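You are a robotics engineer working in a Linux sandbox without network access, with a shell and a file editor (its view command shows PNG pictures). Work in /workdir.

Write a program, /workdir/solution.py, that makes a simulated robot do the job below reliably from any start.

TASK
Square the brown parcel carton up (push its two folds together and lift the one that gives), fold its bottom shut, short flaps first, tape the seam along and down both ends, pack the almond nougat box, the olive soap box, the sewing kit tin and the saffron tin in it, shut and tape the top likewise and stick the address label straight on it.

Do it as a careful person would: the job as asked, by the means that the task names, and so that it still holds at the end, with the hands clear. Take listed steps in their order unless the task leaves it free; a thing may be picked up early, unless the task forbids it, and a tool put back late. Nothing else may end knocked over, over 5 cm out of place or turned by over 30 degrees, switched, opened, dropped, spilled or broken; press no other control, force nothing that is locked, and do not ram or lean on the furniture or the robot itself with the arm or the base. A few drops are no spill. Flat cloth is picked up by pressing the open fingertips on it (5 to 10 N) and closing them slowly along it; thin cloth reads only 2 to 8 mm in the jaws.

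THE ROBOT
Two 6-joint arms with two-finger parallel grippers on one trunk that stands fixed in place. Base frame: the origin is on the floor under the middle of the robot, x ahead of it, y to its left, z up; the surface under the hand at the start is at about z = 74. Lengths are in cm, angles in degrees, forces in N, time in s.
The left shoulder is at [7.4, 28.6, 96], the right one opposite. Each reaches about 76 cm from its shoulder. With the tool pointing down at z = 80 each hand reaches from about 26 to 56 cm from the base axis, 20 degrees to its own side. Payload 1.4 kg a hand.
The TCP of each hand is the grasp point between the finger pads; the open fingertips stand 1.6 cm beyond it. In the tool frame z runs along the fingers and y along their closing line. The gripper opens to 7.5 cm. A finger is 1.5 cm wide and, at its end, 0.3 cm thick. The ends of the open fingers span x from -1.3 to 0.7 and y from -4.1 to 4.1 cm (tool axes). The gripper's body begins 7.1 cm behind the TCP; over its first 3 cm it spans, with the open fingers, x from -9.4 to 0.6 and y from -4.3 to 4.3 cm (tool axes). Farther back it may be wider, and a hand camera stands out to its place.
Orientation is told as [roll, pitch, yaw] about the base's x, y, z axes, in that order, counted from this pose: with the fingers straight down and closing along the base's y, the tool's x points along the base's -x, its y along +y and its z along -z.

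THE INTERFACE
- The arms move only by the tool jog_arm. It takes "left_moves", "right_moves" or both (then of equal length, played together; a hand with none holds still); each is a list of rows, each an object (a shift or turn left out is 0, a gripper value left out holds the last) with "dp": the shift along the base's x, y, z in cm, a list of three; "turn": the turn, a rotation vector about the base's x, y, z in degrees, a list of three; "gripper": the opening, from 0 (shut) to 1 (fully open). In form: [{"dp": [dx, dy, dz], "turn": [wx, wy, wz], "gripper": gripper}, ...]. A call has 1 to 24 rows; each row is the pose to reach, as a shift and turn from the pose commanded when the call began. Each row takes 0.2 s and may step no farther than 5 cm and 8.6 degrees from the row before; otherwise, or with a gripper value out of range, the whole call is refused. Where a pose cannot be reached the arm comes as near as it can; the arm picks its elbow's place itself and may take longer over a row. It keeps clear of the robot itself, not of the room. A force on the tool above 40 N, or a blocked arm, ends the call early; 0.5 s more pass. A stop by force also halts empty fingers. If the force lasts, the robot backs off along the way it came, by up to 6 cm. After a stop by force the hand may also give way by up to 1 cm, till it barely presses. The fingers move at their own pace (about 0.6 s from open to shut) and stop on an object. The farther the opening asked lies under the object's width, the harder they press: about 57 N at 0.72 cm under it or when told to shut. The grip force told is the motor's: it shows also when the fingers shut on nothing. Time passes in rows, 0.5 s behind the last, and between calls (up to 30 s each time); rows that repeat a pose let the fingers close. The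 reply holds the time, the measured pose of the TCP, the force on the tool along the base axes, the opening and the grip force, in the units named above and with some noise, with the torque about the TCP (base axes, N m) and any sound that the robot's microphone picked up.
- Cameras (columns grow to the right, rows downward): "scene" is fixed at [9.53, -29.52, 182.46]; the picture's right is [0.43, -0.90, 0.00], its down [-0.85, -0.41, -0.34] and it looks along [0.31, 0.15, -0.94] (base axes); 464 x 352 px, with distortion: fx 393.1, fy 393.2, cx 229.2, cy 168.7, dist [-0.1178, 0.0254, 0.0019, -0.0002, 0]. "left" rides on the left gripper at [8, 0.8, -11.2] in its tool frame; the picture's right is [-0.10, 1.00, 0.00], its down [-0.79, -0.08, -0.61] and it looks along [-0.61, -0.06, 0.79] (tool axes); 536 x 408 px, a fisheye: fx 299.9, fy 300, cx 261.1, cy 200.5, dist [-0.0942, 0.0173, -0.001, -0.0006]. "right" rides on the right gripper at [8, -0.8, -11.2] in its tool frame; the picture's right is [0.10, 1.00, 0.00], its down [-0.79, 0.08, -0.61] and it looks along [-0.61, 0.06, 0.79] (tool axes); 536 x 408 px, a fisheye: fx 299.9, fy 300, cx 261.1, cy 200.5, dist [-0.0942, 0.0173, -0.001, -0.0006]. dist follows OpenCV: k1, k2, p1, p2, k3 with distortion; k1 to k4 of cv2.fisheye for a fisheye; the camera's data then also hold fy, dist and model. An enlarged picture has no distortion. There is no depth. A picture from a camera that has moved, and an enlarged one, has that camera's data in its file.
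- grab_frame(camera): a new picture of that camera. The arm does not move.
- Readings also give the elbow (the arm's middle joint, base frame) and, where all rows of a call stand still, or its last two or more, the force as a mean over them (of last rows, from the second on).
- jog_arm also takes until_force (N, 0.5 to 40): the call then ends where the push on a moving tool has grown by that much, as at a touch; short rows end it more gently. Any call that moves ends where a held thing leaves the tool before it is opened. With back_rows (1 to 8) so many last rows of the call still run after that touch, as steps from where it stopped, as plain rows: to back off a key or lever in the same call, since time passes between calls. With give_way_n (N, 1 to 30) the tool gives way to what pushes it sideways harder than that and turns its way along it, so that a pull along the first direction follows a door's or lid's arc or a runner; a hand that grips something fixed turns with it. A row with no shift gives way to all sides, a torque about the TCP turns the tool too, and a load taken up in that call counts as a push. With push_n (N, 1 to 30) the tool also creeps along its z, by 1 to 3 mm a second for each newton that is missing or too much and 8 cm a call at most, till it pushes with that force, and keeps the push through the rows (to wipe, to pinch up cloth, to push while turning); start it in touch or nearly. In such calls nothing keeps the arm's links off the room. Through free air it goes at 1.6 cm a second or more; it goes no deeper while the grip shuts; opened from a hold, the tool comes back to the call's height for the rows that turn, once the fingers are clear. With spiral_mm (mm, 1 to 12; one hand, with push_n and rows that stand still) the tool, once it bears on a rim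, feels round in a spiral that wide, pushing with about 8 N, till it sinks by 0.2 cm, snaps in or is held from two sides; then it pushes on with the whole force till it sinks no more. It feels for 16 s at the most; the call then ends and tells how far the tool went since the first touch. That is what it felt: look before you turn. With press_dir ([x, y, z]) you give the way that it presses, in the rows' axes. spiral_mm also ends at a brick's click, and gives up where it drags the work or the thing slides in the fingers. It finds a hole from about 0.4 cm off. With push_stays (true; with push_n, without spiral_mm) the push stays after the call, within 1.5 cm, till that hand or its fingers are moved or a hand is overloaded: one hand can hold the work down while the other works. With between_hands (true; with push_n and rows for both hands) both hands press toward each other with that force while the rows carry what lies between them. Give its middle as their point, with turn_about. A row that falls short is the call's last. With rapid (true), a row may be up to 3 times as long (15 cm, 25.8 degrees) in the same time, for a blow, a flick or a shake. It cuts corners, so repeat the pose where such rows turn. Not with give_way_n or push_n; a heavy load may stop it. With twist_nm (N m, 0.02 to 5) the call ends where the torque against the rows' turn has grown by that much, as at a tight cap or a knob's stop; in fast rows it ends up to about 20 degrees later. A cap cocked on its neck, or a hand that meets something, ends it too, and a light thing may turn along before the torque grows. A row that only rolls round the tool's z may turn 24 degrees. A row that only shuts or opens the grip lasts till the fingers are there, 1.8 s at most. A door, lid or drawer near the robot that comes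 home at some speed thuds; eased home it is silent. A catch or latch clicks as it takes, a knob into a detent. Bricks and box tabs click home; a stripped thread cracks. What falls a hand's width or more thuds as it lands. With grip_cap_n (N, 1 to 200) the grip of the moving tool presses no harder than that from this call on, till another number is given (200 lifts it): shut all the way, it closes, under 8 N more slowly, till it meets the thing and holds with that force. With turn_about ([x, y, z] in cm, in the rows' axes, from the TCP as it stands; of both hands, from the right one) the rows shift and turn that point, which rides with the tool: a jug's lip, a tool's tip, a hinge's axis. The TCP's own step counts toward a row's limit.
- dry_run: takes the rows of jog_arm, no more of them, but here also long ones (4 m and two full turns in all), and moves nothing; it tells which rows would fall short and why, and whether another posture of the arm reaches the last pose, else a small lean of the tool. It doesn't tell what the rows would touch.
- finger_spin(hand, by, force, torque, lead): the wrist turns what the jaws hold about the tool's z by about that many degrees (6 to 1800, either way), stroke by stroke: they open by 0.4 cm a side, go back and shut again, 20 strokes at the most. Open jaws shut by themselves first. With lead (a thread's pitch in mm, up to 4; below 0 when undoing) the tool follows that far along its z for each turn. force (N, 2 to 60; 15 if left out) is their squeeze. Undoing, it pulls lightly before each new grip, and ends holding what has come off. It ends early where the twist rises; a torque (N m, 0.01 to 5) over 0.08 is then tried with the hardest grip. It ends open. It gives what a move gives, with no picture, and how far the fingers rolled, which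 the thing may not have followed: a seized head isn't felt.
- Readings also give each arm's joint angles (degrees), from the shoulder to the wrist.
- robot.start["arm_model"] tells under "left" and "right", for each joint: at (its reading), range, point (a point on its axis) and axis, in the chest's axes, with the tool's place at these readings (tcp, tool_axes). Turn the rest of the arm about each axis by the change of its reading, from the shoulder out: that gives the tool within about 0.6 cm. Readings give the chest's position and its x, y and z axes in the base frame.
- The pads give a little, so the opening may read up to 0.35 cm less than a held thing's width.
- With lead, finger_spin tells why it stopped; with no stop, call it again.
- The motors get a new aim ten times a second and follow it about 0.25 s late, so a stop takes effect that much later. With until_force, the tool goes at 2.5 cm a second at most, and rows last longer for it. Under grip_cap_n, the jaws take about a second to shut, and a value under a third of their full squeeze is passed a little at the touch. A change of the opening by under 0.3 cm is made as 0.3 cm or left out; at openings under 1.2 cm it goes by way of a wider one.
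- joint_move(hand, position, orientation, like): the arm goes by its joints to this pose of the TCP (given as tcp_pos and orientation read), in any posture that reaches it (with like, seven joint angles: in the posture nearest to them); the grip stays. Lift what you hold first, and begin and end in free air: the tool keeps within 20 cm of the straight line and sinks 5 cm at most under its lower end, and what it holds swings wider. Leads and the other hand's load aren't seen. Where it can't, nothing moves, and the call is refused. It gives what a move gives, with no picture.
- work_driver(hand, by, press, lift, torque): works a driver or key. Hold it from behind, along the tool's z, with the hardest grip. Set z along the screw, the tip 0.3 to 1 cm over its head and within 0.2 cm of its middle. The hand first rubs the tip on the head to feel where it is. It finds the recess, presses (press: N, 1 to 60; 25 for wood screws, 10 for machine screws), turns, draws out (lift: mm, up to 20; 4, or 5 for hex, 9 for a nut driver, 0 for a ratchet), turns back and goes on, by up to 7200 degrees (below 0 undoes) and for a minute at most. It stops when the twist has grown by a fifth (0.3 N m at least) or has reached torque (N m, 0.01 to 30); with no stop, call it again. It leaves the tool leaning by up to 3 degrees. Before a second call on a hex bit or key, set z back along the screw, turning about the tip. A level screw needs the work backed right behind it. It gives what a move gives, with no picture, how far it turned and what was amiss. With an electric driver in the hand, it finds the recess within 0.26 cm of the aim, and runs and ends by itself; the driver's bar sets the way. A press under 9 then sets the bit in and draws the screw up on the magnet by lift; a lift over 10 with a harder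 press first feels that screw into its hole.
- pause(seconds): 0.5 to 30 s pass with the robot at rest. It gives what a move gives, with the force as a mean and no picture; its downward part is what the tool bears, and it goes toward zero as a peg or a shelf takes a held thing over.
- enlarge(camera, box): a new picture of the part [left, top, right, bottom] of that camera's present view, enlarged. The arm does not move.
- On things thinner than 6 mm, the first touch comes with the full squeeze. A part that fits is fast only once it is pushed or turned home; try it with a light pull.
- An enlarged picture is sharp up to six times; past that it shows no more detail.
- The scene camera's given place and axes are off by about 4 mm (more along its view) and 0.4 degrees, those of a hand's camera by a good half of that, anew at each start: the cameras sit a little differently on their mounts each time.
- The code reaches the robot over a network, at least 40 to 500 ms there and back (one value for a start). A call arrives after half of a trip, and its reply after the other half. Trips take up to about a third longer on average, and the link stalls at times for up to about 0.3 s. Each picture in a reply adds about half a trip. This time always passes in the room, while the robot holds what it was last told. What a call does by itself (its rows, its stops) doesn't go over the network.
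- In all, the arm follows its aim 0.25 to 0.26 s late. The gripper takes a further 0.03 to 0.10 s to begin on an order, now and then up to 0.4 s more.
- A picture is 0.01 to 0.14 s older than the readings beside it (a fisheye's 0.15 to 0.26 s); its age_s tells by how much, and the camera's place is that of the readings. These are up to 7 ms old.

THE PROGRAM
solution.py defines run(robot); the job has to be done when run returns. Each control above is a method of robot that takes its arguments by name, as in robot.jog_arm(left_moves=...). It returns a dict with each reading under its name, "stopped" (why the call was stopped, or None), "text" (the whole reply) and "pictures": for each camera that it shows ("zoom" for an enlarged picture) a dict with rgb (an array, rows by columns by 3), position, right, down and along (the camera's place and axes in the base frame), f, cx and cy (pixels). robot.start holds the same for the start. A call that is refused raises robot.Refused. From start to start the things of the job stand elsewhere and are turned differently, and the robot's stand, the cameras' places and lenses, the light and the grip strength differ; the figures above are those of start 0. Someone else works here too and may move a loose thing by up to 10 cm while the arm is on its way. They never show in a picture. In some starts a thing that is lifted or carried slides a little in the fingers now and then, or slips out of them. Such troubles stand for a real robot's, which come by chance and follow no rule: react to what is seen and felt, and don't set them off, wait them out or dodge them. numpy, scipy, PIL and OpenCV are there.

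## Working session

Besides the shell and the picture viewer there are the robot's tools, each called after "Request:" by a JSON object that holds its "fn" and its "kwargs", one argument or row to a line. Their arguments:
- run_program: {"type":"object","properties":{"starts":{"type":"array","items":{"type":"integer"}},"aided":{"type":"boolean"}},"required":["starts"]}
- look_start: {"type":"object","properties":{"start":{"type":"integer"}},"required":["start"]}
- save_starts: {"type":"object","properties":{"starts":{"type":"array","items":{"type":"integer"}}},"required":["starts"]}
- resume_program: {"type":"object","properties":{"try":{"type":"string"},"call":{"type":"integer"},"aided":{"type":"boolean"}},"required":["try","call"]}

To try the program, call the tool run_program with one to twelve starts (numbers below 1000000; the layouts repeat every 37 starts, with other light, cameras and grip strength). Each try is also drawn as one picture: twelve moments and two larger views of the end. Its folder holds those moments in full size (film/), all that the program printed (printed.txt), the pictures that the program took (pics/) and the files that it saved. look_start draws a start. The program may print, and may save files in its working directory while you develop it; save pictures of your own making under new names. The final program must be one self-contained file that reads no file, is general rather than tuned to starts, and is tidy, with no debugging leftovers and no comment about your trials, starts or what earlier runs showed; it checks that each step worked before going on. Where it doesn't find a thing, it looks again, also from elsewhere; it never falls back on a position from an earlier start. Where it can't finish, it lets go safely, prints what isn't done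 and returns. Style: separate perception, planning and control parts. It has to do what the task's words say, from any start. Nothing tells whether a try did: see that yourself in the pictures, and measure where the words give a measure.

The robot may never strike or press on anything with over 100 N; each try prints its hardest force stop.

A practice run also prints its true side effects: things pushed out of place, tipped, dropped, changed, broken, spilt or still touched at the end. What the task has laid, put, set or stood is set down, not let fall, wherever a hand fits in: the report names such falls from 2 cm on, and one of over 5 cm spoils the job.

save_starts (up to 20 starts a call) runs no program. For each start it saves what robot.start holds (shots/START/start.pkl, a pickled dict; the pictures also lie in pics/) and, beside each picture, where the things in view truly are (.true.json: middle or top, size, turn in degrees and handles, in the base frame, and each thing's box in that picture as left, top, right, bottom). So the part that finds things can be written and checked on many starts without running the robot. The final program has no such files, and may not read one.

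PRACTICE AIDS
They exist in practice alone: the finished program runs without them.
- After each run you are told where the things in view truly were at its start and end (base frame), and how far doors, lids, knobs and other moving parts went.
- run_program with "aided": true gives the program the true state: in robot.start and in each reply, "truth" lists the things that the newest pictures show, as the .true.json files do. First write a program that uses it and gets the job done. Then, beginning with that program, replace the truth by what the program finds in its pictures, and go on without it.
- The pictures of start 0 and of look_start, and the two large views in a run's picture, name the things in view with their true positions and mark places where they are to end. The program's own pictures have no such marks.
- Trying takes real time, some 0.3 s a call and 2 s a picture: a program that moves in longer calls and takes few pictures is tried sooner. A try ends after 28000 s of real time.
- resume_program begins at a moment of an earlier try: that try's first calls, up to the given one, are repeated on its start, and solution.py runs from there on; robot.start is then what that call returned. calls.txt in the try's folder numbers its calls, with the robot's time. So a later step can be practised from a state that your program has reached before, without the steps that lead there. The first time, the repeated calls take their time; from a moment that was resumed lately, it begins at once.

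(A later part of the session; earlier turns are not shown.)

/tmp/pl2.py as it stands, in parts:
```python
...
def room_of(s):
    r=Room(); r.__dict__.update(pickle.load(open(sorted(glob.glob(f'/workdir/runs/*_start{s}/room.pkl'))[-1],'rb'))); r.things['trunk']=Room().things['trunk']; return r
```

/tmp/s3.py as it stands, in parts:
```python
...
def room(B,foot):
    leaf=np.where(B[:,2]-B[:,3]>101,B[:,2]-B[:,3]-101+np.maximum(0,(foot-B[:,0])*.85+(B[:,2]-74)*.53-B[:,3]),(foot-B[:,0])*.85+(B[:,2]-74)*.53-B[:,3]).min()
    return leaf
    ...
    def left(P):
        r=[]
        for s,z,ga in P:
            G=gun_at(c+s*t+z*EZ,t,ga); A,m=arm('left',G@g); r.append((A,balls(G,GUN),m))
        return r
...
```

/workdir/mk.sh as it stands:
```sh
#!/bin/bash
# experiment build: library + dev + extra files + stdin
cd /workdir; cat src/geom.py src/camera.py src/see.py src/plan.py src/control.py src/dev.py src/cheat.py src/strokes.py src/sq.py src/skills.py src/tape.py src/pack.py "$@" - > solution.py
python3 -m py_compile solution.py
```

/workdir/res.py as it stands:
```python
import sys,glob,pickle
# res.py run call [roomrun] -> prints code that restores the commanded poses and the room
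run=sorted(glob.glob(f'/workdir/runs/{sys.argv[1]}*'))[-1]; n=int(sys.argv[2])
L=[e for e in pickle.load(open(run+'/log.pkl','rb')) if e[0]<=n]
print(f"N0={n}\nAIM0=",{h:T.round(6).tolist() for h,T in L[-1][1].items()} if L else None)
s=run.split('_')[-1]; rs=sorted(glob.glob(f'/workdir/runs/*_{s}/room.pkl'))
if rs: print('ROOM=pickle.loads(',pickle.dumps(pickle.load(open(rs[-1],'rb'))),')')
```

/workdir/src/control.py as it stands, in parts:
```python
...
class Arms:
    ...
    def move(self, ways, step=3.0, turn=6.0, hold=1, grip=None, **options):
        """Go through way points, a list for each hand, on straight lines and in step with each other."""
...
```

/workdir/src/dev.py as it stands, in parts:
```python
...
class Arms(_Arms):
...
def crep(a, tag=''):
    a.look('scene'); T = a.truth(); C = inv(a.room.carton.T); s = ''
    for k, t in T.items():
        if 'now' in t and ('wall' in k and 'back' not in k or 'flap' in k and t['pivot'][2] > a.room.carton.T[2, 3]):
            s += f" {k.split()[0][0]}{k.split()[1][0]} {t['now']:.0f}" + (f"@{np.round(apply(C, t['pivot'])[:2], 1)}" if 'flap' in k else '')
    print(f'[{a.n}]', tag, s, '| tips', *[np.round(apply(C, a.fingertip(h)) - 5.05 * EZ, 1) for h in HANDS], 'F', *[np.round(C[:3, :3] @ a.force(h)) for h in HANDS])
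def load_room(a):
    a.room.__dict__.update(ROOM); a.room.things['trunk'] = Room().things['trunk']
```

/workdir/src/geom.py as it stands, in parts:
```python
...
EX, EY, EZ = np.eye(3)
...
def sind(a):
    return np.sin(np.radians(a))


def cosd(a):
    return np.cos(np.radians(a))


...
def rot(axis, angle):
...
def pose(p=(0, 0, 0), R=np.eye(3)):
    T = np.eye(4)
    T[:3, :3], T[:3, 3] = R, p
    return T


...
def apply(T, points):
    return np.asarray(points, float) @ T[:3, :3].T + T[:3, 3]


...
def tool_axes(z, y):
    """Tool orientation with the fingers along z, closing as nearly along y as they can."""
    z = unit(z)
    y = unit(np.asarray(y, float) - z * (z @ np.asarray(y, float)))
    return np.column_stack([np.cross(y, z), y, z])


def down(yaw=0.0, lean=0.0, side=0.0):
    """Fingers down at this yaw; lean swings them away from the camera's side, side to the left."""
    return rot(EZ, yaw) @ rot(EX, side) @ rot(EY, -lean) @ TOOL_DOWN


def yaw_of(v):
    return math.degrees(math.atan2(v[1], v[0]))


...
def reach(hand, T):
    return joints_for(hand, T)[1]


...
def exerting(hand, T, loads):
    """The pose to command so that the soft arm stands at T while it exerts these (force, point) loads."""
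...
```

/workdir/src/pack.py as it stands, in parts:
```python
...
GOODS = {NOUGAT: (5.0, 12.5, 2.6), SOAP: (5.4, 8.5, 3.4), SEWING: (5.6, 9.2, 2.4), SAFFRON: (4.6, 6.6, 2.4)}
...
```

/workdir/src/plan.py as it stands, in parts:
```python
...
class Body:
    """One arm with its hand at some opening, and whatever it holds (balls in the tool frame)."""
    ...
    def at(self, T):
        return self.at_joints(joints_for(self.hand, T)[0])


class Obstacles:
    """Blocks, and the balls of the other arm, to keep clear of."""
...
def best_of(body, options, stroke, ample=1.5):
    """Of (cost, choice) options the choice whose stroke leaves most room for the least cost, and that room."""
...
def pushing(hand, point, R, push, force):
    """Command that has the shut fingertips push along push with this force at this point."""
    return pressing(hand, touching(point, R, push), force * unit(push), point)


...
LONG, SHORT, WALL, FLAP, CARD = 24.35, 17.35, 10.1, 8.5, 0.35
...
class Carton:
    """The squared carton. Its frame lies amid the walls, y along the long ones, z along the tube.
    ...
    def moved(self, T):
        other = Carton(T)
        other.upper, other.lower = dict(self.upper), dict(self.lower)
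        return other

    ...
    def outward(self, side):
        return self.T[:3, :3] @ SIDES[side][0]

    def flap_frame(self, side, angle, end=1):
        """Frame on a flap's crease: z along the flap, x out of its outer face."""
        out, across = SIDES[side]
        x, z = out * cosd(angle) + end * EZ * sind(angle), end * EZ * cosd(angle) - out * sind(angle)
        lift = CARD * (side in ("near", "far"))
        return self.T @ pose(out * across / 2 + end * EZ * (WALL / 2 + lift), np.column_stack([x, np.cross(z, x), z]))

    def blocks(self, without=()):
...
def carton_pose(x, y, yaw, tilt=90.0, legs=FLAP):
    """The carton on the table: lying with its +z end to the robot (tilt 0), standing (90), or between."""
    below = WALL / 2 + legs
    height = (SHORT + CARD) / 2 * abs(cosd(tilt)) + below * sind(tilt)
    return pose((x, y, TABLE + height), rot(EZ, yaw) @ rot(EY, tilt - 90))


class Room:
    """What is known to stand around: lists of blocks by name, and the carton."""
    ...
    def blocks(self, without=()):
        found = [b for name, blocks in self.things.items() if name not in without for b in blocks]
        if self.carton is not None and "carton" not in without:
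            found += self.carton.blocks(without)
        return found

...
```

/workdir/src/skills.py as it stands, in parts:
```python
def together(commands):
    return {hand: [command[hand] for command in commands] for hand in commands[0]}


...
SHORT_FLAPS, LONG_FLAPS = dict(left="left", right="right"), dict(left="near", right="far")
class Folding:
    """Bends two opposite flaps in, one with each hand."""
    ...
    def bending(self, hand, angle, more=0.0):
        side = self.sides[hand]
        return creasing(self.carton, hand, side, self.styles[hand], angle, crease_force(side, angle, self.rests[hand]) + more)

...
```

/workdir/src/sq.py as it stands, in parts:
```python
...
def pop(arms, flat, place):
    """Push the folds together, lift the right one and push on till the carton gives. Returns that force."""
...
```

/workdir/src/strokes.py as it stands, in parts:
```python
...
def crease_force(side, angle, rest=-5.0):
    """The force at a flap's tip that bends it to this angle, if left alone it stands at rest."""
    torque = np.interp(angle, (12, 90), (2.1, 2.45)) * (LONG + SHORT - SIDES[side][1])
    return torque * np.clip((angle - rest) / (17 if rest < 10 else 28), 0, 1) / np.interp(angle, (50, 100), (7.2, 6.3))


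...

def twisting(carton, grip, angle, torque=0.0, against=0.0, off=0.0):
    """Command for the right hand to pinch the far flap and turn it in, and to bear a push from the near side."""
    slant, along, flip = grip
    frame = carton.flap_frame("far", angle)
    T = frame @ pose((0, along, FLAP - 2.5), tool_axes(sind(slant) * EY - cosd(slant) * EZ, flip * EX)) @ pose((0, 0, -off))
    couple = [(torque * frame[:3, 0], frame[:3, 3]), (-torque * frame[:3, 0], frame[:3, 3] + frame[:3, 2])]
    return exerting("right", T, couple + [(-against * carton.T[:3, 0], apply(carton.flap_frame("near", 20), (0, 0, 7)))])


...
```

```bash
cd /workdir && cat src/sq.py src/cheat.py src/see.py
```

```text
FLAT = 41.2


def carton_balls(corners):
    """Balls along the open ends and the middle of a tube with this cross-section, given as frames."""
    points = [apply(blend(A, B, s), (x, 0, 0)) for A, B in zip(corners, corners[1:]) for s in np.linspace(0, 1, 6)
              for x in np.linspace(-13.5, 13.5, 7)]
    return np.column_stack([points, np.zeros(len(points))])


def opened(left, angle):
    """The right fold of a carton that lies with its left fold here and is opened by this angle."""
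    return left + vec(0, -24 - 17 * cosd(angle), 17 * sind(angle) + 0.5)


def reaching(hand, point, yaw=0.0, side=0.0, least=6.0):
    """Fingers as nearly down as the arm allows with its fingertips at this point."""
    leans = np.arange(least, 60, 2.0)
    spares = [min(reach(hand, tip_at(point, down(yaw, lean, side))), 9.0) for lean in leans]
    return down(yaw, leans[np.argmax(spares)], side)


def squeezing(left, right, force, yaw=0.0, leans=(0, 0), down_forces=(2, 0)):
    """Commands that push the folds at these points together."""
    way, commands = unit(right - left), {}
    for hand, fold, lean, bearing in zip(HANDS, (left, right), leans, down_forces):
        point = fold + 0.4 * MIRROR[hand] * way
        T = tip_at(point, reaching(hand, point, yaw, MIRROR[hand] * lean))
        commands[hand] = pressing(hand, T, -MIRROR[hand] * force * way - bearing * EZ, point)
    return commands


def unfolding(left, angle, force):
    """Commands that follow the carton as it opens; the right hand ends by pressing its corner over."""
    right = opened(left, angle)
    way = unit(right - left)
    behind = left + 0.4 * EY + np.interp(angle, (35, 50), (0, 1.3)) * EZ
    R = reaching("right", right, 0, np.interp(angle, (28, 50, 100, 150), (-8, 3, -35, -35)), 8 + min(angle, 100) / 10)
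    return {"left": pressing("left", tip_at(behind, reaching("left", behind, 0, -np.interp(angle, (40, 100), (29, 48)))),
                             force * way - np.interp(angle, (30, 40), (1.5, 0)) * EZ, behind),
            "right": pressing("right", pose(right - R @ vec(-0.3, 0.6, 0), R),
                              -force * way - np.interp(angle, (80, 100), (0, 3)) * EZ, right)}


def squaring_places(room):
    """Where the left fold lies while the carton is popped open, and while it is pressed over."""
    obstacles = Obstacles(room.blocks(("table", "carton")))

    def rating(x, y, outline):
        balls = carton_balls([pose((x, y + dy, TABLE + z)) for dy, z in outline])
        return min(obstacles.gap(balls), 2.5) - max(room.near + 6 - x, 0)

    xs, ys = np.arange(34.0, 50), np.arange(-12.0, 26)
    over = [(12, 12), (0, 0), (-24, 0), (-34, 12)]
    end = max(itertools.product(xs, ys), key=lambda p: rating(*p, over) - abs(p[0] - 41) / 8 - abs(p[1] - 10) / 15)
    start = max(ys, key=lambda y: rating(end[0], y, [(9, 5), (4, 0), (0, 0), (-24, 0), (-42, 6)]) - abs(y - 18) / 15)
    return vec(end[0], start, TABLE), vec(*end, TABLE)


def foldrep(a, tag=''):
    a.look('scene'); T = a.truth(); w = T.get('back wall') or {}; c = T.get('inside', {})
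    print(f'[{a.n}]', tag, w.get('now'), 'fold', w.get('pivot'), c.get('yaw'), 'tips', *[np.round(a.fingertip(h), 1) for h in HANDS], 'side', *[round(math.degrees(math.asin(a.at(h)[1, 2]))) for h in HANDS], 'F', *[np.round(a.force(h)) for h in HANDS])


def pop(arms, flat, place):
    """Push the folds together, lift the right one and push on till the carton gives. Returns that force."""
    yaw = yaw_of(flat[:3, 0])
    across, obstacles = heading(yaw - 90), Obstacles(arms.room.blocks(("table", "carton")))

    def beside(offset, z):
        left = apply(flat, (offset, FLAT / 2 + 1.1, z))
        return squeezing(left, left + (FLAT + 2.2) * across, 0, yaw, down_forces=(0, 0))

    offset = max((0, -2, 2, -4, 4), key=lambda d: -abs(d) / 8 + min(1.0, *(
        margin(Body(hand), [(T, obstacles)]) for hand, T in beside(d, 0).items())))
    left, place = apply(flat, (offset, FLAT / 2, 0)), place + offset * EX
    arms.travel(beside(offset, 7), grip=dict.fromkeys(HANDS, 0))
    arms.move(together([beside(offset, -0.7)]), step=1.5)

    def held(share, force, lift, leans):
        turned, at = yaw * (1 - share), left + share * (place - left)
        return squeezing(at, at + FLAT * unit(FLAT * heading(turned - 90) + lift * EZ), force, turned, leans, (2, 2 * (lift == 0)))

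    way = [held(0, 0, 0, (0, 0)), held(0, 9, 0, (0, 0)), held(0, 9, 3, (0, 8)), held(0, 9, 7, (0, 14))]
    arms.move(together(way + [held(share, 9, 7, (29 * share ** 2, 14)) for share in (0.25, 0.5, 0.75, 1)]), step=1.5)
    widest = arms.span() + 0.06 * 9
    for force, lean in ((14, 6), (18, -4), (21, -12), (24, -15), (27, -18), (30, -18), (33, -18)):
        stop = arms.move(together([held(1, force, 7.5, (29, lean))]), step=1.5, turn=4.0)
        width = arms.span() + 0.06 * force
        print(force, round(width - widest, 2), end='; ')
        if stop or arms.span() < 36:
            break
        if width < widest - 0.6:
            return offset
        widest = max(widest, width)
    foldrep(arms)
    raise Failure("the flat carton does not give")


def square_up(arms, flat, seconds):
    start, end = squaring_places(arms.room); print('places', start, end)
    offset = pop(arms, flat, start); wallrep(arms, 'popped')
    start = start + offset * EX; end = end + offset * EX
    forces = [(28, 18), (33, 10), (40, 6), (50, 4)] + [(a, 3 if a < 90 else 1.5) for a in range(55, 101, 5)]
    arms.move(together([unfolding(start + np.clip((a - 50) / 45, 0, 1) * (end - start), a, f) for a, f in forces]), step=2)
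    wallrep(arms, '100')
    off = shifted(arms.aim["left"], (0, 4, 2))
    arms.move({"left": [off, shifted(off, (-2, 5, 8)), pose((34, end[1] + 24, 97), down(0, 0, -20))]}, hold=0)
    arms.move({"right": [unfolding(end, angle, 0)["right"] for angle in range(105, 151, 5)]}, step=2)
    wallrep(arms, 'over')
    arms.wait(seconds)
    back = [unfolding(end, angle, 0)["right"] for angle in range(140, 79, -10)]
    arms.move({"right": back + [shifted(back[-1], (0, -8, 6))]}, step=2)
    wallrep(arms, 'rests')


# ---- development only: the survey from the truth ----
def park(a):
    a.travel({h: rest_pose(h) for h in HANDS})
GOODS = {"almond nougat box": (5, 12.5, 2.6), "olive soap box": (5.4, 8.5, 3.4), "sewing kit tin": (5.6, 9.2, 2.4), "saffron tin": (4.6, 6.6, 2.4)}
def survey(a, move=True):
    room = a.room
    T = dict(a.truth())
    room.things['low'] = [span((17, -120, 74), (120, 80, 82))]
    room.things['leaflet'] = leaflet_blocks(57, -5)
    if move: park(a)
    cam = a.look('scene'); T.update(a.truth())
    pickle.dump((a.state['pictures'], T), open('survey.pkl', 'wb'))
    del room.things['low']
    near, left, foot, end = find_bounds(cam)
    room.near, room.left, room.foot = near, left, foot
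    g = T['red tape gun']; l = T['address label']
    room.gun = pose(g['centre'], rot(EZ, g['yaw']))
    room.things.update(wall=[span((-40, left + 0.5, 60), (120, 90, 170))], leaflet=leaflet_blocks(foot, end - 20.5) + leaflet_blocks(foot, end - 62),
                       gun=[block(room.gun @ pose((-9, -1.7, 0)), (13, 3, 3)), block(room.gun @ pose((3.7, .9, 0)), (11, 11, 5.8)), block(room.gun @ pose((12, -3.5, 0)), (7, 6, 5.8))],
                       feeder=[block(pose(l['centre'], rot(EZ, l['yaw'] + 90)) @ pose((1.8, 0, -3.8)), (15, 12, 7.6))], rest=[span((25, -100, 74), (70, -56, 82))])
    room.goods = {k: pose(T[k]['centre'], rot(EZ, T[k]['yaw'])) for k in GOODS if k in T}
    for k, P in room.goods.items(): room.things[k] = [block(P, GOODS[k])]
    c = T['inside']; yaw = c['yaw'] + 90
    flat = pose(np.r_[c['top'][:2], 74] + 4.5 * heading(yaw) - 8.5 * heading(yaw + 90), rot(EZ, yaw))
    print('bounds', np.round((near, left, foot, end), 1), 'flat', flat[:2, 3], yaw, 'gun', room.gun[:2, 3])
    pickle.dump(room.__dict__, open('room.pkl', 'wb'))
    return flat
def wallrep(a, tag=''):
    a.look('scene'); T = a.truth(); w = T.get('left wall') or T.get('right wall') or {}
    print(f'[{a.n}]', tag, w.get('now'), T.get('inside', {}).get('top'), T.get('inside', {}).get('yaw'))
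def true_tube(a):
    a.look('scene'); T = a.truth(); c = T['inside']; yaw = c['yaw'] + 90; w = (T.get('left wall') or T.get('right wall'))['now']
    p = np.r_[c['top'][:2], 0] + 4.5 * heading(yaw) - 8.6 * cosd(w) * heading(yaw + 90)
    return (p[0], p[1], yaw, 0), w
def work_spot(room, yaws=(-45, -15, 0)):
    obstacles = Obstacles(room.blocks(("table", "carton", "trunk")))
    ring = np.array([(x, y, z, 0) for x in np.linspace(-9, 9, 5) for y in np.linspace(-12.5, 12.5, 7) for z in (0, 8, 16)], float)
    def rating(x, y):
        gap = min(obstacles.gap(placed(pose((x, y, TABLE), rot(EZ, a)), ring)) for a in yaws)
        return min(gap, 6) - 2 * max(room.near + 13 - x, 0) - abs(x - 38) / 3 - abs(y - 0) / 8
    return max(itertools.product(np.arange(32., 52), np.arange(-14., 16)), key=lambda p: rating(*p))
def true_standing(a):
    a.look('scene'); T = a.truth(); c = T['inside']
    P = [t for k, t in T.items() if k.endswith('flap') and t['pivot'][2] > 88]
    print('standing', c['top'], c['yaw'], [(k[:5], t['pivot'][:2], round(t['now'])) for k, t in T.items() if k.endswith('flap') and t['pivot'][2] > 88], (T.get('left wall') or T.get('right wall') or {}).get('now'))
def true_box(a, legs=FLAP):
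    """Sets the room's carton from the truth and returns (x, y, yaw, 90)."""
    a.look('scene'); T = a.truth(); old = a.room.carton
    P = [(k, vec(*t['centre']), vec(*t['pivot'])) for k, t in T.items() if k.endswith('wall')]
    F = [(k, vec(*t['pivot']), vec(*t['axis'])) for k, t in T.items() if k.endswith('flap') and abs(t['axis'][2]) < .2]
    guess = old.T[:3, 3]; est = []; yaws = []
    for k, p, ax in F:
        short = k.split()[0] in ('left', 'right'); n = unit(np.cross(ax, EZ)); n *= np.sign(n @ (p - guess))
        est.append(p[:2] - n[:2] * (12.17 if short else 8.67)); yaws.append(wrap(yaw_of(n) - 90 * short - old.yaw, 180) + old.yaw)
    x, y = np.mean(est, axis=0); yaw = float(np.mean(yaws))
    a.room.carton = old.moved(carton_pose(x, y, yaw, 90, legs)); print(f'true box {x:.1f} {y:.1f} {yaw:.1f}')
    return (x, y, yaw, 90)
def true_gun(a, look=True):
    if look: a.look('scene')
    t = a.truth()['red tape gun']; c = vec(*t['centre']); m = vec(*t['handles'][0])
    Y = a.at('left')[:3, 1]; d = c - m
    n = unit(np.cross(d, Y)); X = rot(n, -math.degrees(math.atan2(1.7, 9.4))) @ unit(d)
    return pose(c, np.column_stack([X, np.cross(n, X), n]))
def griprep(a, tag=''):
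    g = inv(true_gun(a)) @ a.at('left')
    print(f'[{a.n}]', tag, 'grip', np.round(g[:3, 3], 1), 'rv', np.round(rotvec(g[:3, :3]), 1), 'o', a.opening('left'), a.state['left_gripper_force'])
    return g
def rollrep(a, tag=''):
    a.look('scene'); T = a.truth(); C = inv(a.room.carton.T); s = ''
    try:
        G = C @ true_gun(a, False); r = apply(G, ROLLER)
        s = f's {-r[1]:.1f} n {r[0]:.1f} z {r[2] - TOP:.1f} g {math.degrees(math.asin(G[1, 0])):.0f} side {math.degrees(math.asin(G[0, 0])):.0f}'
    except KeyError: pass
    f = [(k[0], round(t['now']), np.round(apply(C, t['pivot'])[:2], 1).tolist()) for k, t in T.items() if k[:4] in ('fron', 'back') and 'flap' in k and t['pivot'][2] > a.room.carton.T[2, 3]]
    if f == getattr(a, 'f0', None): f = ''
    else: a.f0 = f
    print(f'[{a.n}]', tag, s, f, *a.heard); a.heard = []
def hold_gun(a, g):
    a.held['left'] = placed(inv(g), GUN_BODY); a.weight['left'] = (GUN_WEIGHT, apply(inv(g), (2, 0, 0))); a.room.things.pop('gun', None)
def goodsrep(a, tag=''):
    a.look('scene'); T = a.truth(); C = inv(a.room.carton.T)
    print(f'[{a.n}]', tag, [(k.split()[1], np.round(apply(C, T[k]['centre']), 1).tolist(), T[k].get('tilt')) for k in GOODS if k in T and k not in a.room.things])
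VIEWS = []
def record(a, tag, cams, **ctx):
    VIEWS.append(dict(tag=tag, n=a.n, cams=cams, truth=a.truth(), at={h: a.at(h) for h in HANDS}, opening={h: a.opening(h) for h in HANDS}, **ctx))
    pickle.dump(VIEWS, open('views.pkl', 'wb'))
def sight_gun(a, guess):
    a.look('scene')
    try: return true_gun(a, False)
    except KeyError: print('gun unseen'); return guess


class Plan:
    """A picture redrawn as a map of the level plane at height z; rows run along x, columns along y."""

    def __init__(self, camera, z, low=(10, -70), high=(90, 70), cell=0.3):
        self.low, self.cell = vec(*low), cell
        self.x, self.y = np.meshgrid(*(np.arange(a, b, cell) for a, b in zip(low, high)), indexing="ij")
        uv = camera.project(np.stack([self.x, self.y, np.full_like(self.x, z)], -1)).astype(np.float32)
        self.rgb = cv2.remap(camera.rgb, uv[..., 0], uv[..., 1], cv2.INTER_LINEAR).astype(np.float32)
        self.seen = ((uv > 0) & (uv < vec(*camera.rgb.shape[1::-1]) - 1)).all(axis=-1)


def tint(rgb):
    """Log ratios of red and of blue to green: the same in light and shade."""
    logs = np.log(np.asarray(rgb, np.float32) + 6)
    return logs[..., ::2] - logs[..., 1:2]


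def table_tint(plan):
    """The commonest greenish tint of a map of the table."""
    tints = tint(cv2.blur(plan.rgb, (3, 3)))[plan.seen & (plan.rgb[..., 1] > 35) & (plan.x > 25)]
    tints = tints[tints.sum(axis=1) < -0.16]
    counts, *edges = np.histogram2d(*tints.T, bins=60, range=[(-0.9, 0.3), (-0.8, 0.4)])
    peak = np.unravel_index(np.argmax(ndimage.gaussian_filter(counts, 1.5)), counts.shape)
    return vec(edges[0][peak[0]], edges[1][peak[1]]) + 0.01


def step_in(profile, width):
    """The index at which a profile rises most."""
    kernel = np.r_[np.ones(width), -np.ones(width)]
    return int(np.argmax(np.convolve(profile, kernel, "valid"))) + width


def find_bounds(camera):
    """The table's near edge (x), its left edge (y), and the foot (x) and left end (y) of the leaflet that stands on it."""
    plan = Plan(camera, TABLE)
    bare = (np.linalg.norm(tint(cv2.blur(plan.rgb, (3, 3))) - table_tint(plan), axis=-1) < 0.11) & plan.seen
    x, y = plan.x[:, 0], plan.y[0]
    near = x[step_in(bare[x < 42][:, y < 42].mean(axis=1), 8)]
    left = y[::-1][step_in(bare[x > near + 2][:, y > 36].mean(axis=0)[::-1], 8)]
    beyond = x > near + 30
    foot = x[::-1][step_in(bare[beyond][:, (y > left - 75) & (y < left - 45)].mean(axis=1)[::-1], 6)]
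    end = y[step_in(bare[(x > foot + 0.5) & (x < foot + 3)].mean(axis=0) * (y > left - 55), 10)]
    return near, left, foot, end
```

Request:
{"fn": "resume_program", "kwargs": {
  "try": "117_start7",
  "call": 243,
  "aided": true
}}

```text
start 7: the program ran to its end; ended at 635 s after 25 calls; force stops 0; side effects: none; picture: runs/119_start7/film.png
truly, at the start (base frame, cm): brown parcel carton middle [46.0, 4.5, 74.2], turned -90.0 degrees; almond nougat box middle [60.4, -43.7, 75.3], turned -1.0 degrees; brown parcel carton inside top [41.5, 4.5, 82.8], turned -90.0 degrees; olive soap box middle [39.0, -31.2, 75.7], turned -88.0 degrees; sewing kit tin middle [51.2, -30.5, 75.2], turned -71.0 degrees; saffron tin middle [36.4, -46.7, 75.2], turned -98.0 degrees; address label middle [50.5, 42.5, 81.5], turned -90.0 degrees; drawer front panel middle [38.3, -70.0, 77.6], turned -90.0 degrees; softener insert middle [42.5, -53.6, 75.9], turned -87.0 degrees; label feeder middle [53.1, 42.5, 77.7], turned -90.0 degrees; liquid detergent gate middle [55.0, -54.0, 76.8], turned -85.0 degrees; red tape gun middle [49.4, 26.5, 76.9], turned 0.0 degrees; soap drawer body middle [54.6, -70.0, 76.4], turned -90.0 degrees; bleach insert middle [41.5, -85.9, 75.9], turned -94.0 degrees; brown parcel carton left bottom flap middle [37.0, 8.0, 74.9], turned to 0.0 degrees (shut 90.0, open 0.0); brown parcel carton left wall middle [46.0, 8.0, 74.9], turned to 2.0 degrees (shut 90.0, open 0.0)
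truly, at the end (base frame, cm): brown parcel carton middle [52.9, -11.3, 79.2], turned -141.0 degrees; brown parcel carton inside top [47.4, -4.6, 74.8], turned -141.0 degrees; olive soap box middle [51.6, -6.9, 76.3], turned -50.0 degrees; sewing kit tin middle [46.3, -1.0, 78.5], turned -52.0 degrees; saffron tin middle [51.3, -6.7, 79.2], turned -51.0 degrees; address label middle [50.5, 42.5, 81.5], turned -90.0 degrees; brown parcel carton back top flap middle [42.0, 1.8, 88.6], turned to 4.5 degrees (shut 90.0, open 0.0); brown parcel carton front top flap middle [51.2, -9.3, 87.7], turned to 37.2 degrees (shut 90.0, open 0.0); brown parcel carton left top flap middle [53.4, 0.3, 84.2], turned to 86.6 degrees (shut 90.0, open 0.0); brown parcel carton right top flap middle [41.1, -9.7, 82.9], turned to 103.9 degrees (shut 90.0, open 0.0); brown parcel carton back wall middle [41.8, 2.1, 79.2], turned to 90.5 degrees (shut 90.0, open 0.0); brown parcel carton right wall middle [37.9, -12.3, 79.2], turned to 89.5 degrees (shut 90.0, open 0.0); brown parcel carton left wall middle [56.7, 3.1, 79.2], turned to 89.5 degrees (shut 90.0, open 0.0); brown parcel carton back bottom flap middle [44.5, -1.3, 74.2], turned to 90.0 degrees (shut 90.0, open 0.0); brown parcel carton front bottom flap middle [50.1, -8.0, 74.2], turned to 90.0 degrees (shut 90.0, open 0.0); brown parcel carton right bottom flap middle [41.2, -9.6, 74.5], turned to 89.7 degrees (shut 90.0, open 0.0)
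truly, parts that move: brown parcel carton left bottom flap turns from 90 (shut) to 0 (open) degrees: 0 at the start, 0 to 89.8 on the way, 89.7 at the end; brown parcel carton left wall turns from 90 (shut) to 0 (open) degrees: 2 at the start, 2 to 90.8 on the way, 89.5 at the end; brown parcel carton left top flap turns from 90 (shut) to 0 (open) degrees: 112.3 at the start, 86.3 to 112.4 on the way, 86.6 at the end; brown parcel carton right top flap turns from 90 (shut) to 0 (open) degrees: 104.2 at the start, 103.9 to 104.2 on the way, 103.9 at the end; brown parcel carton front top flap turns from 90 (shut) to 0 (open) degrees: 1.4 at the start, 0.6 to 65.9 on the way, 37.2 at the end; brown parcel carton back top flap turns from 90 (shut) to 0 (open) degrees: 1.1 at the start, 1 to 15.3 on the way, 4.5 at the end; brown parcel carton back wall turns from 90 (shut) to 0 (open) degrees: 89.2 at the start, 89.2 to 90.5 on the way, 90.5 at the end; brown parcel carton back bottom flap turns from 90 (shut) to 0 (open) degrees: 90 at the start, 90 to 90 on the way, 90 at the end
styles {'left': (20, 25, 35, 35), 'right': (0, 0, 45, 35)} 0.2
styles {'left': (0, 0, 45, 35), 'right': (-80, -25, 35, 35)} 2.0
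(70, -5, -1) -0.08890911502526921
[247] pinched 0.27  lt 112@[-0.1 12.9] ft 1@[8.7 0.7] lw 91 bt 1@[-8.7  0.8] rt 104@[  0.1 -11.5] rw 91 | tips [ 0.3  5.4 -2.6] [ 8.5 -3.6  6.1] F [-0. -4. 10.] [-0. -3.  1.]
[249] twisted  lt 112@[-0.1 13.2] rt 104@[  0.1 -11.2] ft 60@[8.6 0.9] lw 91 rw 91 bt 1@[-8.7  1.1] | tips [ 0.2  5.5 -2.7] [ 3.4 -3.3  3.2] F [-1. -3. 10.] [0. 3. 0.]
[251] let go  rt 104@[  0.1 -11.2] ft 60@[8.6 0.9] lt 88@[-0.1 13.2] bt 1@[-8.7  1.1] rw 91 lw 91 | tips [-0.1  4.9  5.7] [ 3.3 -3.3  3.2] F [-1. -0. -0.] [1. 1. 1.]
[254] near  bt 6@[-4.7  1.5] ft 60@[12.5 -1.4] rt 104@[  1.8 -12. ] rw 90 lt 88@[ 6.  12.1] | tips [-5.  -0.3  3.3] [ 6.  -4.4  3.1] F [-14.   1.  11.] [ 9. -1.  0.]
[258] off  bt 7@[-4.4  1.5] rt 104@[  2.2 -11.9] rw 90 ft 40@[12.8 -1.4] lt 87@[ 6.3 12. ] lw 90 | tips [-4.4 -0.3  3.2] [ 3.8 -9.   6.3] F [-1.  1.  1.] [ 1.  1. -1.]
[262] bent 50  bt 7@[-4.3  1.4] ft 34@[12.9 -1.4] rt 104@[  2.2 -12. ] lt 86@[ 6.3 12. ] rw 90 lw 90 | tips [-4.4 -0.4  3.2] [ 1.6 -0.4  3.6] F [ 0. -0. -0.] [1. 1. 0.]
[264] bent 100  bt 15@[-1.1  0.5] rt 104@[  6.6 -12.4] ft 66@[16.3 -1. ] lt 88@[ 8.6 11.8] rw 90 lw 90 | tips [-3.1 -0.6 -1.1] [ 2.5 -0.6 -2.4] F [-3. -0. 10.] [-3. -0.  7.]
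[267] let go  bt 4@[-1.1  0.5] ft 37@[16.3 -1. ] lt 87@[ 8.6 11.8] rt 104@[  6.6 -12.4] rw 90 lw 90 | tips [-6.3 -0.5  8.3] [5.  0.7 9.9] F [-1. -0. -1.] [-3. -3. -1.]
true box 47.3 -4.6 -50.5
```

```bash
cd /workdir && tail -27 runs/119_start7/calls.txt | cut -c1-150; ls runs/119_start7/film | head -20
```

```text
242 574.9 s jog_arm
243 574.9 s grab_frame
244 584.9 s jog_arm
245 586.4 s jog_arm
246 588.6 s jog_arm
247 588.7 s grab_frame
248 593.3 s jog_arm
249 593.3 s grab_frame
250 595.7 s jog_arm
251 595.8 s grab_frame
252 600.2 s jog_arm
253 604.8 s jog_arm
254 604.9 s grab_frame
255 606.9 s jog_arm
256 608.3 s jog_arm
257 609.5 s jog_arm
258 609.5 s grab_frame
259 615.0 s jog_arm
260 617.8 s jog_arm
261 620.6 s jog_arm
262 620.6 s grab_frame
263 623.5 s jog_arm
264 623.5 s grab_frame
265 632.1 s pause
266 635.1 s jog_arm
267 635.1 s grab_frame
268 635.2 s grab_frame
00_575s.png
01_575s.png
02_589s.png
03_593s.png
04_596s.png
05_605s.png
06_610s.png
07_621s.png
08_624s.png
09_635s.png
10_635s.png
11_635s.png
```

```bash
cd /workdir
python3 res.py 119_start7 252 > /tmp/r.py; ./mk.sh /tmp/r.py <<'EOF'
def run(robot):
    a=Arms(robot,Room()); load_room(a)
    for k in GOODS: a.room.things.pop(k)
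    a.room.carton=carton=Carton(carton_pose(42.2,1,-45.6,90,CARD),0,90); a.room.carton.upper.update(left=90,right=95)
    long = Folding(a, LONG_FLAPS, 100); grip=(70,-5,-1)
    crep(a,'start')
    for angle in (-18,-5,4,12,20,30,40,50,60):
        a.move(together([{"left": long.bending("left", angle), "right": twisting(carton, grip, 60, 55, 1.25 * crease_force("near", angle) * cosd(angle))}]), step=1.2, turn=4.0); crep(a, f'near {angle}')
EOF
```

```text
(no output)
```

Request:
{"fn": "resume_program", "kwargs": {
  "try": "119_start7",
  "call": 252,
  "aided": true
}}

```text
start 7: the program ran to its end; ended at 614 s after 19 calls; force stops 0; side effects: parcel front top is still touched; parcel back top is still touched; picture: runs/120_start7/film.png
truly, at the start (base frame, cm): brown parcel carton middle [46.0, 4.5, 74.2], turned -90.0 degrees; almond nougat box middle [60.4, -43.7, 75.3], turned -1.0 degrees; brown parcel carton inside top [41.5, 4.5, 82.8], turned -90.0 degrees; olive soap box middle [39.0, -31.2, 75.7], turned -88.0 degrees; sewing kit tin middle [51.2, -30.5, 75.2], turned -71.0 degrees; saffron tin middle [36.4, -46.7, 75.2], turned -98.0 degrees; address label middle [50.5, 42.5, 81.5], turned -90.0 degrees; drawer front panel middle [38.3, -70.0, 77.6], turned -90.0 degrees; softener insert middle [42.5, -53.6, 75.9], turned -87.0 degrees; label feeder middle [53.1, 42.5, 77.7], turned -90.0 degrees; liquid detergent gate middle [55.0, -54.0, 76.8], turned -85.0 degrees; red tape gun middle [49.4, 26.5, 76.9], turned 0.0 degrees; soap drawer body middle [54.6, -70.0, 76.4], turned -90.0 degrees; bleach insert middle [41.5, -85.9, 75.9], turned -94.0 degrees; brown parcel carton left bottom flap middle [37.0,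 8.0, 74.9], turned to 0.0 degrees (shut 90.0, open 0.0); brown parcel carton left wall middle [46.0, 8.0, 74.9], turned to 2.0 degrees (shut 90.0, open 0.0)
truly, at the end (base frame, cm): brown parcel carton middle [49.9, -8.3, 79.2], turned -145.0 degrees; brown parcel carton inside top [44.9, -1.2, 74.8], turned -145.0 degrees; olive soap box middle [48.9, -4.0, 76.3], turned -54.0 degrees; sewing kit tin middle [44.0, 2.4, 78.5], turned -57.0 degrees; saffron tin middle [48.7, -3.8, 79.2], turned -55.0 degrees; address label middle [50.5, 42.5, 81.5], turned -90.0 degrees; brown parcel carton back top flap middle [40.0, 5.2, 88.6], turned to 7.7 degrees (shut 90.0, open 0.0); brown parcel carton front top flap middle [47.7, -5.3, 86.5], turned to 60.2 degrees (shut 90.0, open 0.0); brown parcel carton right top flap middle [38.1, -5.8, 82.9], turned to 104.1 degrees (shut 90.0, open 0.0); brown parcel carton back wall middle [39.6, 5.7, 79.2], turned to 91.2 degrees (shut 90.0, open 0.0); brown parcel carton right wall middle [34.8, -8.3, 79.2], turned to 88.8 degrees (shut 90.0, open 0.0); brown parcel carton right bottom flap middle [38.3, -5.8, 74.5], turned to 89.7 degrees (shut 90.0, open 0.0); brown parcel carton left top flap middle [51.2, 3.1, 84.0], turned to 88.6 degrees (shut 90.0, open 0.0); brown parcel carton front bottom flap middle [47.4, -4.8, 74.2], turned to 90.0 degrees (shut 90.0, open 0.0); brown parcel carton back bottom flap middle [42.1, 2.2, 74.2], turned to 90.0 degrees (shut 90.0, open 0.0); brown parcel carton left bottom flap middle [51.2, 3.1, 74.5], turned to 89.7 degrees (shut 90.0, open 0.0)
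truly, parts that move: brown parcel carton left bottom flap turns from 90 (shut) to 0 (open) degrees: 0 at the start, 0 to 89.7 on the way, 89.7 at the end; brown parcel carton left wall turns from 90 (shut) to 0 (open) degrees: 2 at the start, 2 to 90.8 on the way, 88.8 at the end; brown parcel carton left top flap turns from 90 (shut) to 0 (open) degrees: 112.3 at the start, 87.5 to 112.4 on the way, 88.6 at the end; brown parcel carton right top flap turns from 90 (shut) to 0 (open) degrees: 104.2 at the start, 104.1 to 104.2 on the way, 104.1 at the end; brown parcel carton front top flap turns from 90 (shut) to 0 (open) degrees: 1.4 at the start, 0.6 to 60.4 on the way, 60.2 at the end; brown parcel carton back top flap turns from 90 (shut) to 0 (open) degrees: 1.1 at the start, 1 to 7.7 on the way, 7.7 at the end; brown parcel carton back wall turns from 90 (shut) to 0 (open) degrees: 89.2 at the start, 89.2 to 91.2 on the way, 91.2 at the end; brown parcel carton back bottom flap turns from 90 (shut) to 0 (open) degrees: 90 at the start, 90 to 90 on the way, 90 at the end
styles {'left': (0, 0, 45, 35), 'right': (-80, -25, 35, 35)} 2.0
[253] start  rt 104@[  0.  -11.2] ft 60@[8.7 0.9] bt 1@[-8.7  1.1] rw 91 lt 88@[-0.1 13.2] | tips [-14.1  -0.6   4.8] [ 3.3 -3.3  3.1] F [0. 1. 1.] [ 1.  3. -0.]
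[255] near -18  bt 1@[-8.7  1.1] rt 104@[  0.  -11.2] ft 60@[8.7 0.9] rw 91 lt 88@[-0.1 13.2] | tips [-12.1  -0.3   5.8] [ 3.3 -3.3  3.1] F [-1.  0. -2.] [1. 3. 1.]
[257] near -5  bt 1@[-8.7  1.1] rt 104@[  0.  -11.2] ft 60@[8.7 0.9] rw 91 lt 88@[-0.1 13.2] | tips [-10.5  -0.4   6.2] [ 3.3 -3.3  3.1] F [-3. -1. -1.] [1. 2. 0.]
[259] near 4  bt 4@[-8.9  1.1] rt 104@[ -0.  -11.2] ft 60@[8.5 0.9] rw 91 lt 88@[-0.3 13.1] | tips [-8.7 -0.4  6.8] [ 2.9 -3.2  3.2] F [-4. -1. -0.] [ 3. -0.  1.]
[261] near 12  bt 4@[-8.9  1.1] rt 104@[ -0.  -11.2] ft 60@[8.5 0.9] rw 91 lt 88@[-0.3 13.1] | tips [-8.6 -0.5  5.7] [ 2.7 -3.1  3.2] F [-8.  0.  0.] [7. 0. 0.]
[263] near 20  bt 4@[-8.8  1. ] rt 104@[ -0.  -11.2] ft 60@[8.5 0.9] rw 91 lt 88@[-0.2 13.2] | tips [-8.6 -0.6  4.9] [ 2.8 -3.2  3.2] F [-12.  -0.  -0.] [ 9. -1.  1.]
[265] near 30  bt 4@[-8.1  1.2] rt 104@[  0.3 -11.3] ft 60@[9.3 0.6] rw 90 lt 88@[ 0.9 13.1] | tips [-7.8 -0.5  4.8] [ 3.4 -3.3  3.1] F [-13.   0.   5.] [ 7. -1.  1.]
[267] near 40  bt 5@[-7.1  1.3] rt 104@[  0.8 -11.5] ft 60@[10.3  0. ] rw 90 lt 88@[ 2.5 12.8] | tips [-6.8 -0.4  4.6] [ 4.2 -3.5  3.1] F [-13.  -1.   8.] [ 9.  1. -0.]
[269] near 50  bt 6@[-6.2  1.4] ft 60@[11.1 -0.5] rt 104@[  1.  -11.7] rw 89 lt 88@[ 3.9 12.6] | tips [-6.  -0.4  4.4] [ 4.8 -3.8  3.1] F [-16.  -0.  12.] [10. -1.  1.]
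[271] near 60  bt 8@[-5.2  1.4] ft 60@[12. -1.] rt 104@[  1.5 -11.8] rw 89 lt 89@[ 5.4 12.2] | tips [-5.2 -0.4  3.6] [ 5.6 -4.1  3.1] F [-18.   1.  14.] [10.  0.  0.]
```

```bash
cd /workdir
cat /tmp/pl2.py; python3 - <<'EOF'
import re
p='/workdir/src/strokes.py'; s=open(p).read()
i=s.index('def twisting(')
s=s[:i]+'''def twisting(carton, side, grip, angle, torque=0.0, off=0.0):
    """Command for the right hand to pinch a long flap from the carton's right end and turn it in."""
    slant, along, flip = grip
    frame = carton.flap_frame(side, angle)
    out, up, on = frame[:3, 0], frame[:3, 2], carton.T[:3, 1]
    T = pose(frame[:3, 3] + along * on + (FLAP - 2.5) * up, tool_axes(sind(slant) * on - cosd(slant) * up, flip * out))
    return exerting("right", T @ pose((0, 0, -off)), [(torque * out, frame[:3, 3]), (-torque * out, frame[:3, 3] + up)])


def plan_twisting(room, side, balls):
    """The grip on a long flap that keeps the right hand clear of the room and of the left arm, and the room left."""
    around = Obstacles(room.blocks((side,)), balls)
    options = [(abs(slant - 60) / 100 + abs(along + 6) / 10, (slant, along, flip))
               for slant in range(30, 91, 10) for along in (-4, -6, -8, -10) for flip in (1, -1)]
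    return best_of(Body("right", 2.0), options, lambda grip: [
        (twisting(room.carton, side, grip, angle, off=off), around) for angle, off in ((0, 6), (0, 0), (30, 0), (60, 0), (42, 6))])


def holding(carton, style, force=0.0):
    """Command for the left hand to keep the left short flap under the long ones."""
    turn, skew, lean, lever = style
    inward, frame = -carton.outward("left"), carton.flap_frame("left", 100)
    R = rot(np.cross(inward, EZ), lean) @ rot(inward, skew) @ down(yaw_of(inward) + turn)
    return pushing("left", apply(frame, (CARD / 2, 0, lever)), R, -frame[:3, 0], force)


def plan_holding(room):
    """The style of that hold which leaves most room to the long flaps as they are turned in."""
    stages = [room.carton.moved(room.carton.T) for _ in range(3)]
    for stage, angle in zip(stages, (0, 30, 58)):
        stage.upper.update(near=angle, far=angle)
    around = [room.around(stage, ("left", "right")) for stage in stages]
    options = [(abs(turn) / 200 + abs(skew) / 100 + abs(lean - 35) / 100 + (6 - lever) / 8, (turn, skew, lean, lever))
               for turn in range(-60, 61, 15) for skew in (0, -10, 10) for lean in (10, 20, 35, 45, 55) for lever in (6, 4.5)]
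    return best_of(Body("left", tips=False), options, lambda style: [(holding(room.carton, style), each) for each in around])
'''
open(p,'w').write(s)
EOF
cat > /tmp/t6.py <<'EOF'
exec(open('/tmp/pl2.py').read())
r=room_of(7)
for k in GOODS: r.things.pop(k,None)
for P in ((42.2,1,-45.6),(42,1,-30),(42,1,-15),(42,1,0),(38,0,-46),(46,0,-46),(42,-6,-46),(42,6,-46)):
    r.carton=Carton(carton_pose(*P,90,CARD),0,90); r.carton.upper.update(left=100,right=100)
    st,sp=plan_holding(r); balls=Body('left').at(holding(r.carton,st))
    out=[P,st,round(sp,1)]
    for side in ('far','near'):
        g,s2=plan_twisting(r,side,balls); out+=[g,round(s2,1),round(min(reach('right',twisting(r.carton,side,g,an,off=off)) for an,off in ((0,6),(0,0),(60,0),(42,6))))]
        r.carton.upper[side]=37
    print(*out)
EOF
python3 /tmp/t6.py
```

```text
import pickle,json,glob,sys
for f in ('geom','camera','see','plan','control','dev','cheat','strokes','sq','skills','tape','pack'): exec(open(f'/workdir/src/{f}.py').read())
def room_of(s):
    r=Room(); r.__dict__.update(pickle.load(open(sorted(glob.glob(f'/workdir/runs/*_start{s}/room.pkl'))[-1],'rb'))); r.things['trunk']=Room().things['trunk']; return r
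(42.2, 1, -45.6) (15, 0, 20, 6) 0.1 (70, -6, -1) 0.1 6 (60, -10, 1) 0.4 17
(42, 1, -30) (0, 0, 35, 4.5) 0.2 (70, -6, -1) 0.1 4 (60, -10, 1) 0.4 21
(42, 1, -15) (0, 0, 35, 4.5) 0.2 (70, -10, -1) 1.2 7 (80, -10, 1) 1.1 9
(42, 1, 0) (0, 0, 35, 4.5) 0.2 (70, -10, -1) 1.2 18 (60, -8, -1) 0.6 3
(38, 0, -46) (0, 0, 35, 4.5) 0.2 (70, -6, -1) 0.1 1 (60, -10, 1) 0.4 8
(46, 0, -46) (30, 10, 20, 6) -0.0 (70, -10, -1) 0.5 2 (60, -10, 1) 0.4 24
(42, -6, -46) (-15, 0, 20, 6) 0.1 (70, -4, -1) 0.0 0 (60, -10, 1) 0.4 15
(42, 6, -46) (15, 0, 20, 6) 0.1 (70, -10, -1) 1.2 7 (60, -10, 1) 0.4 20
```

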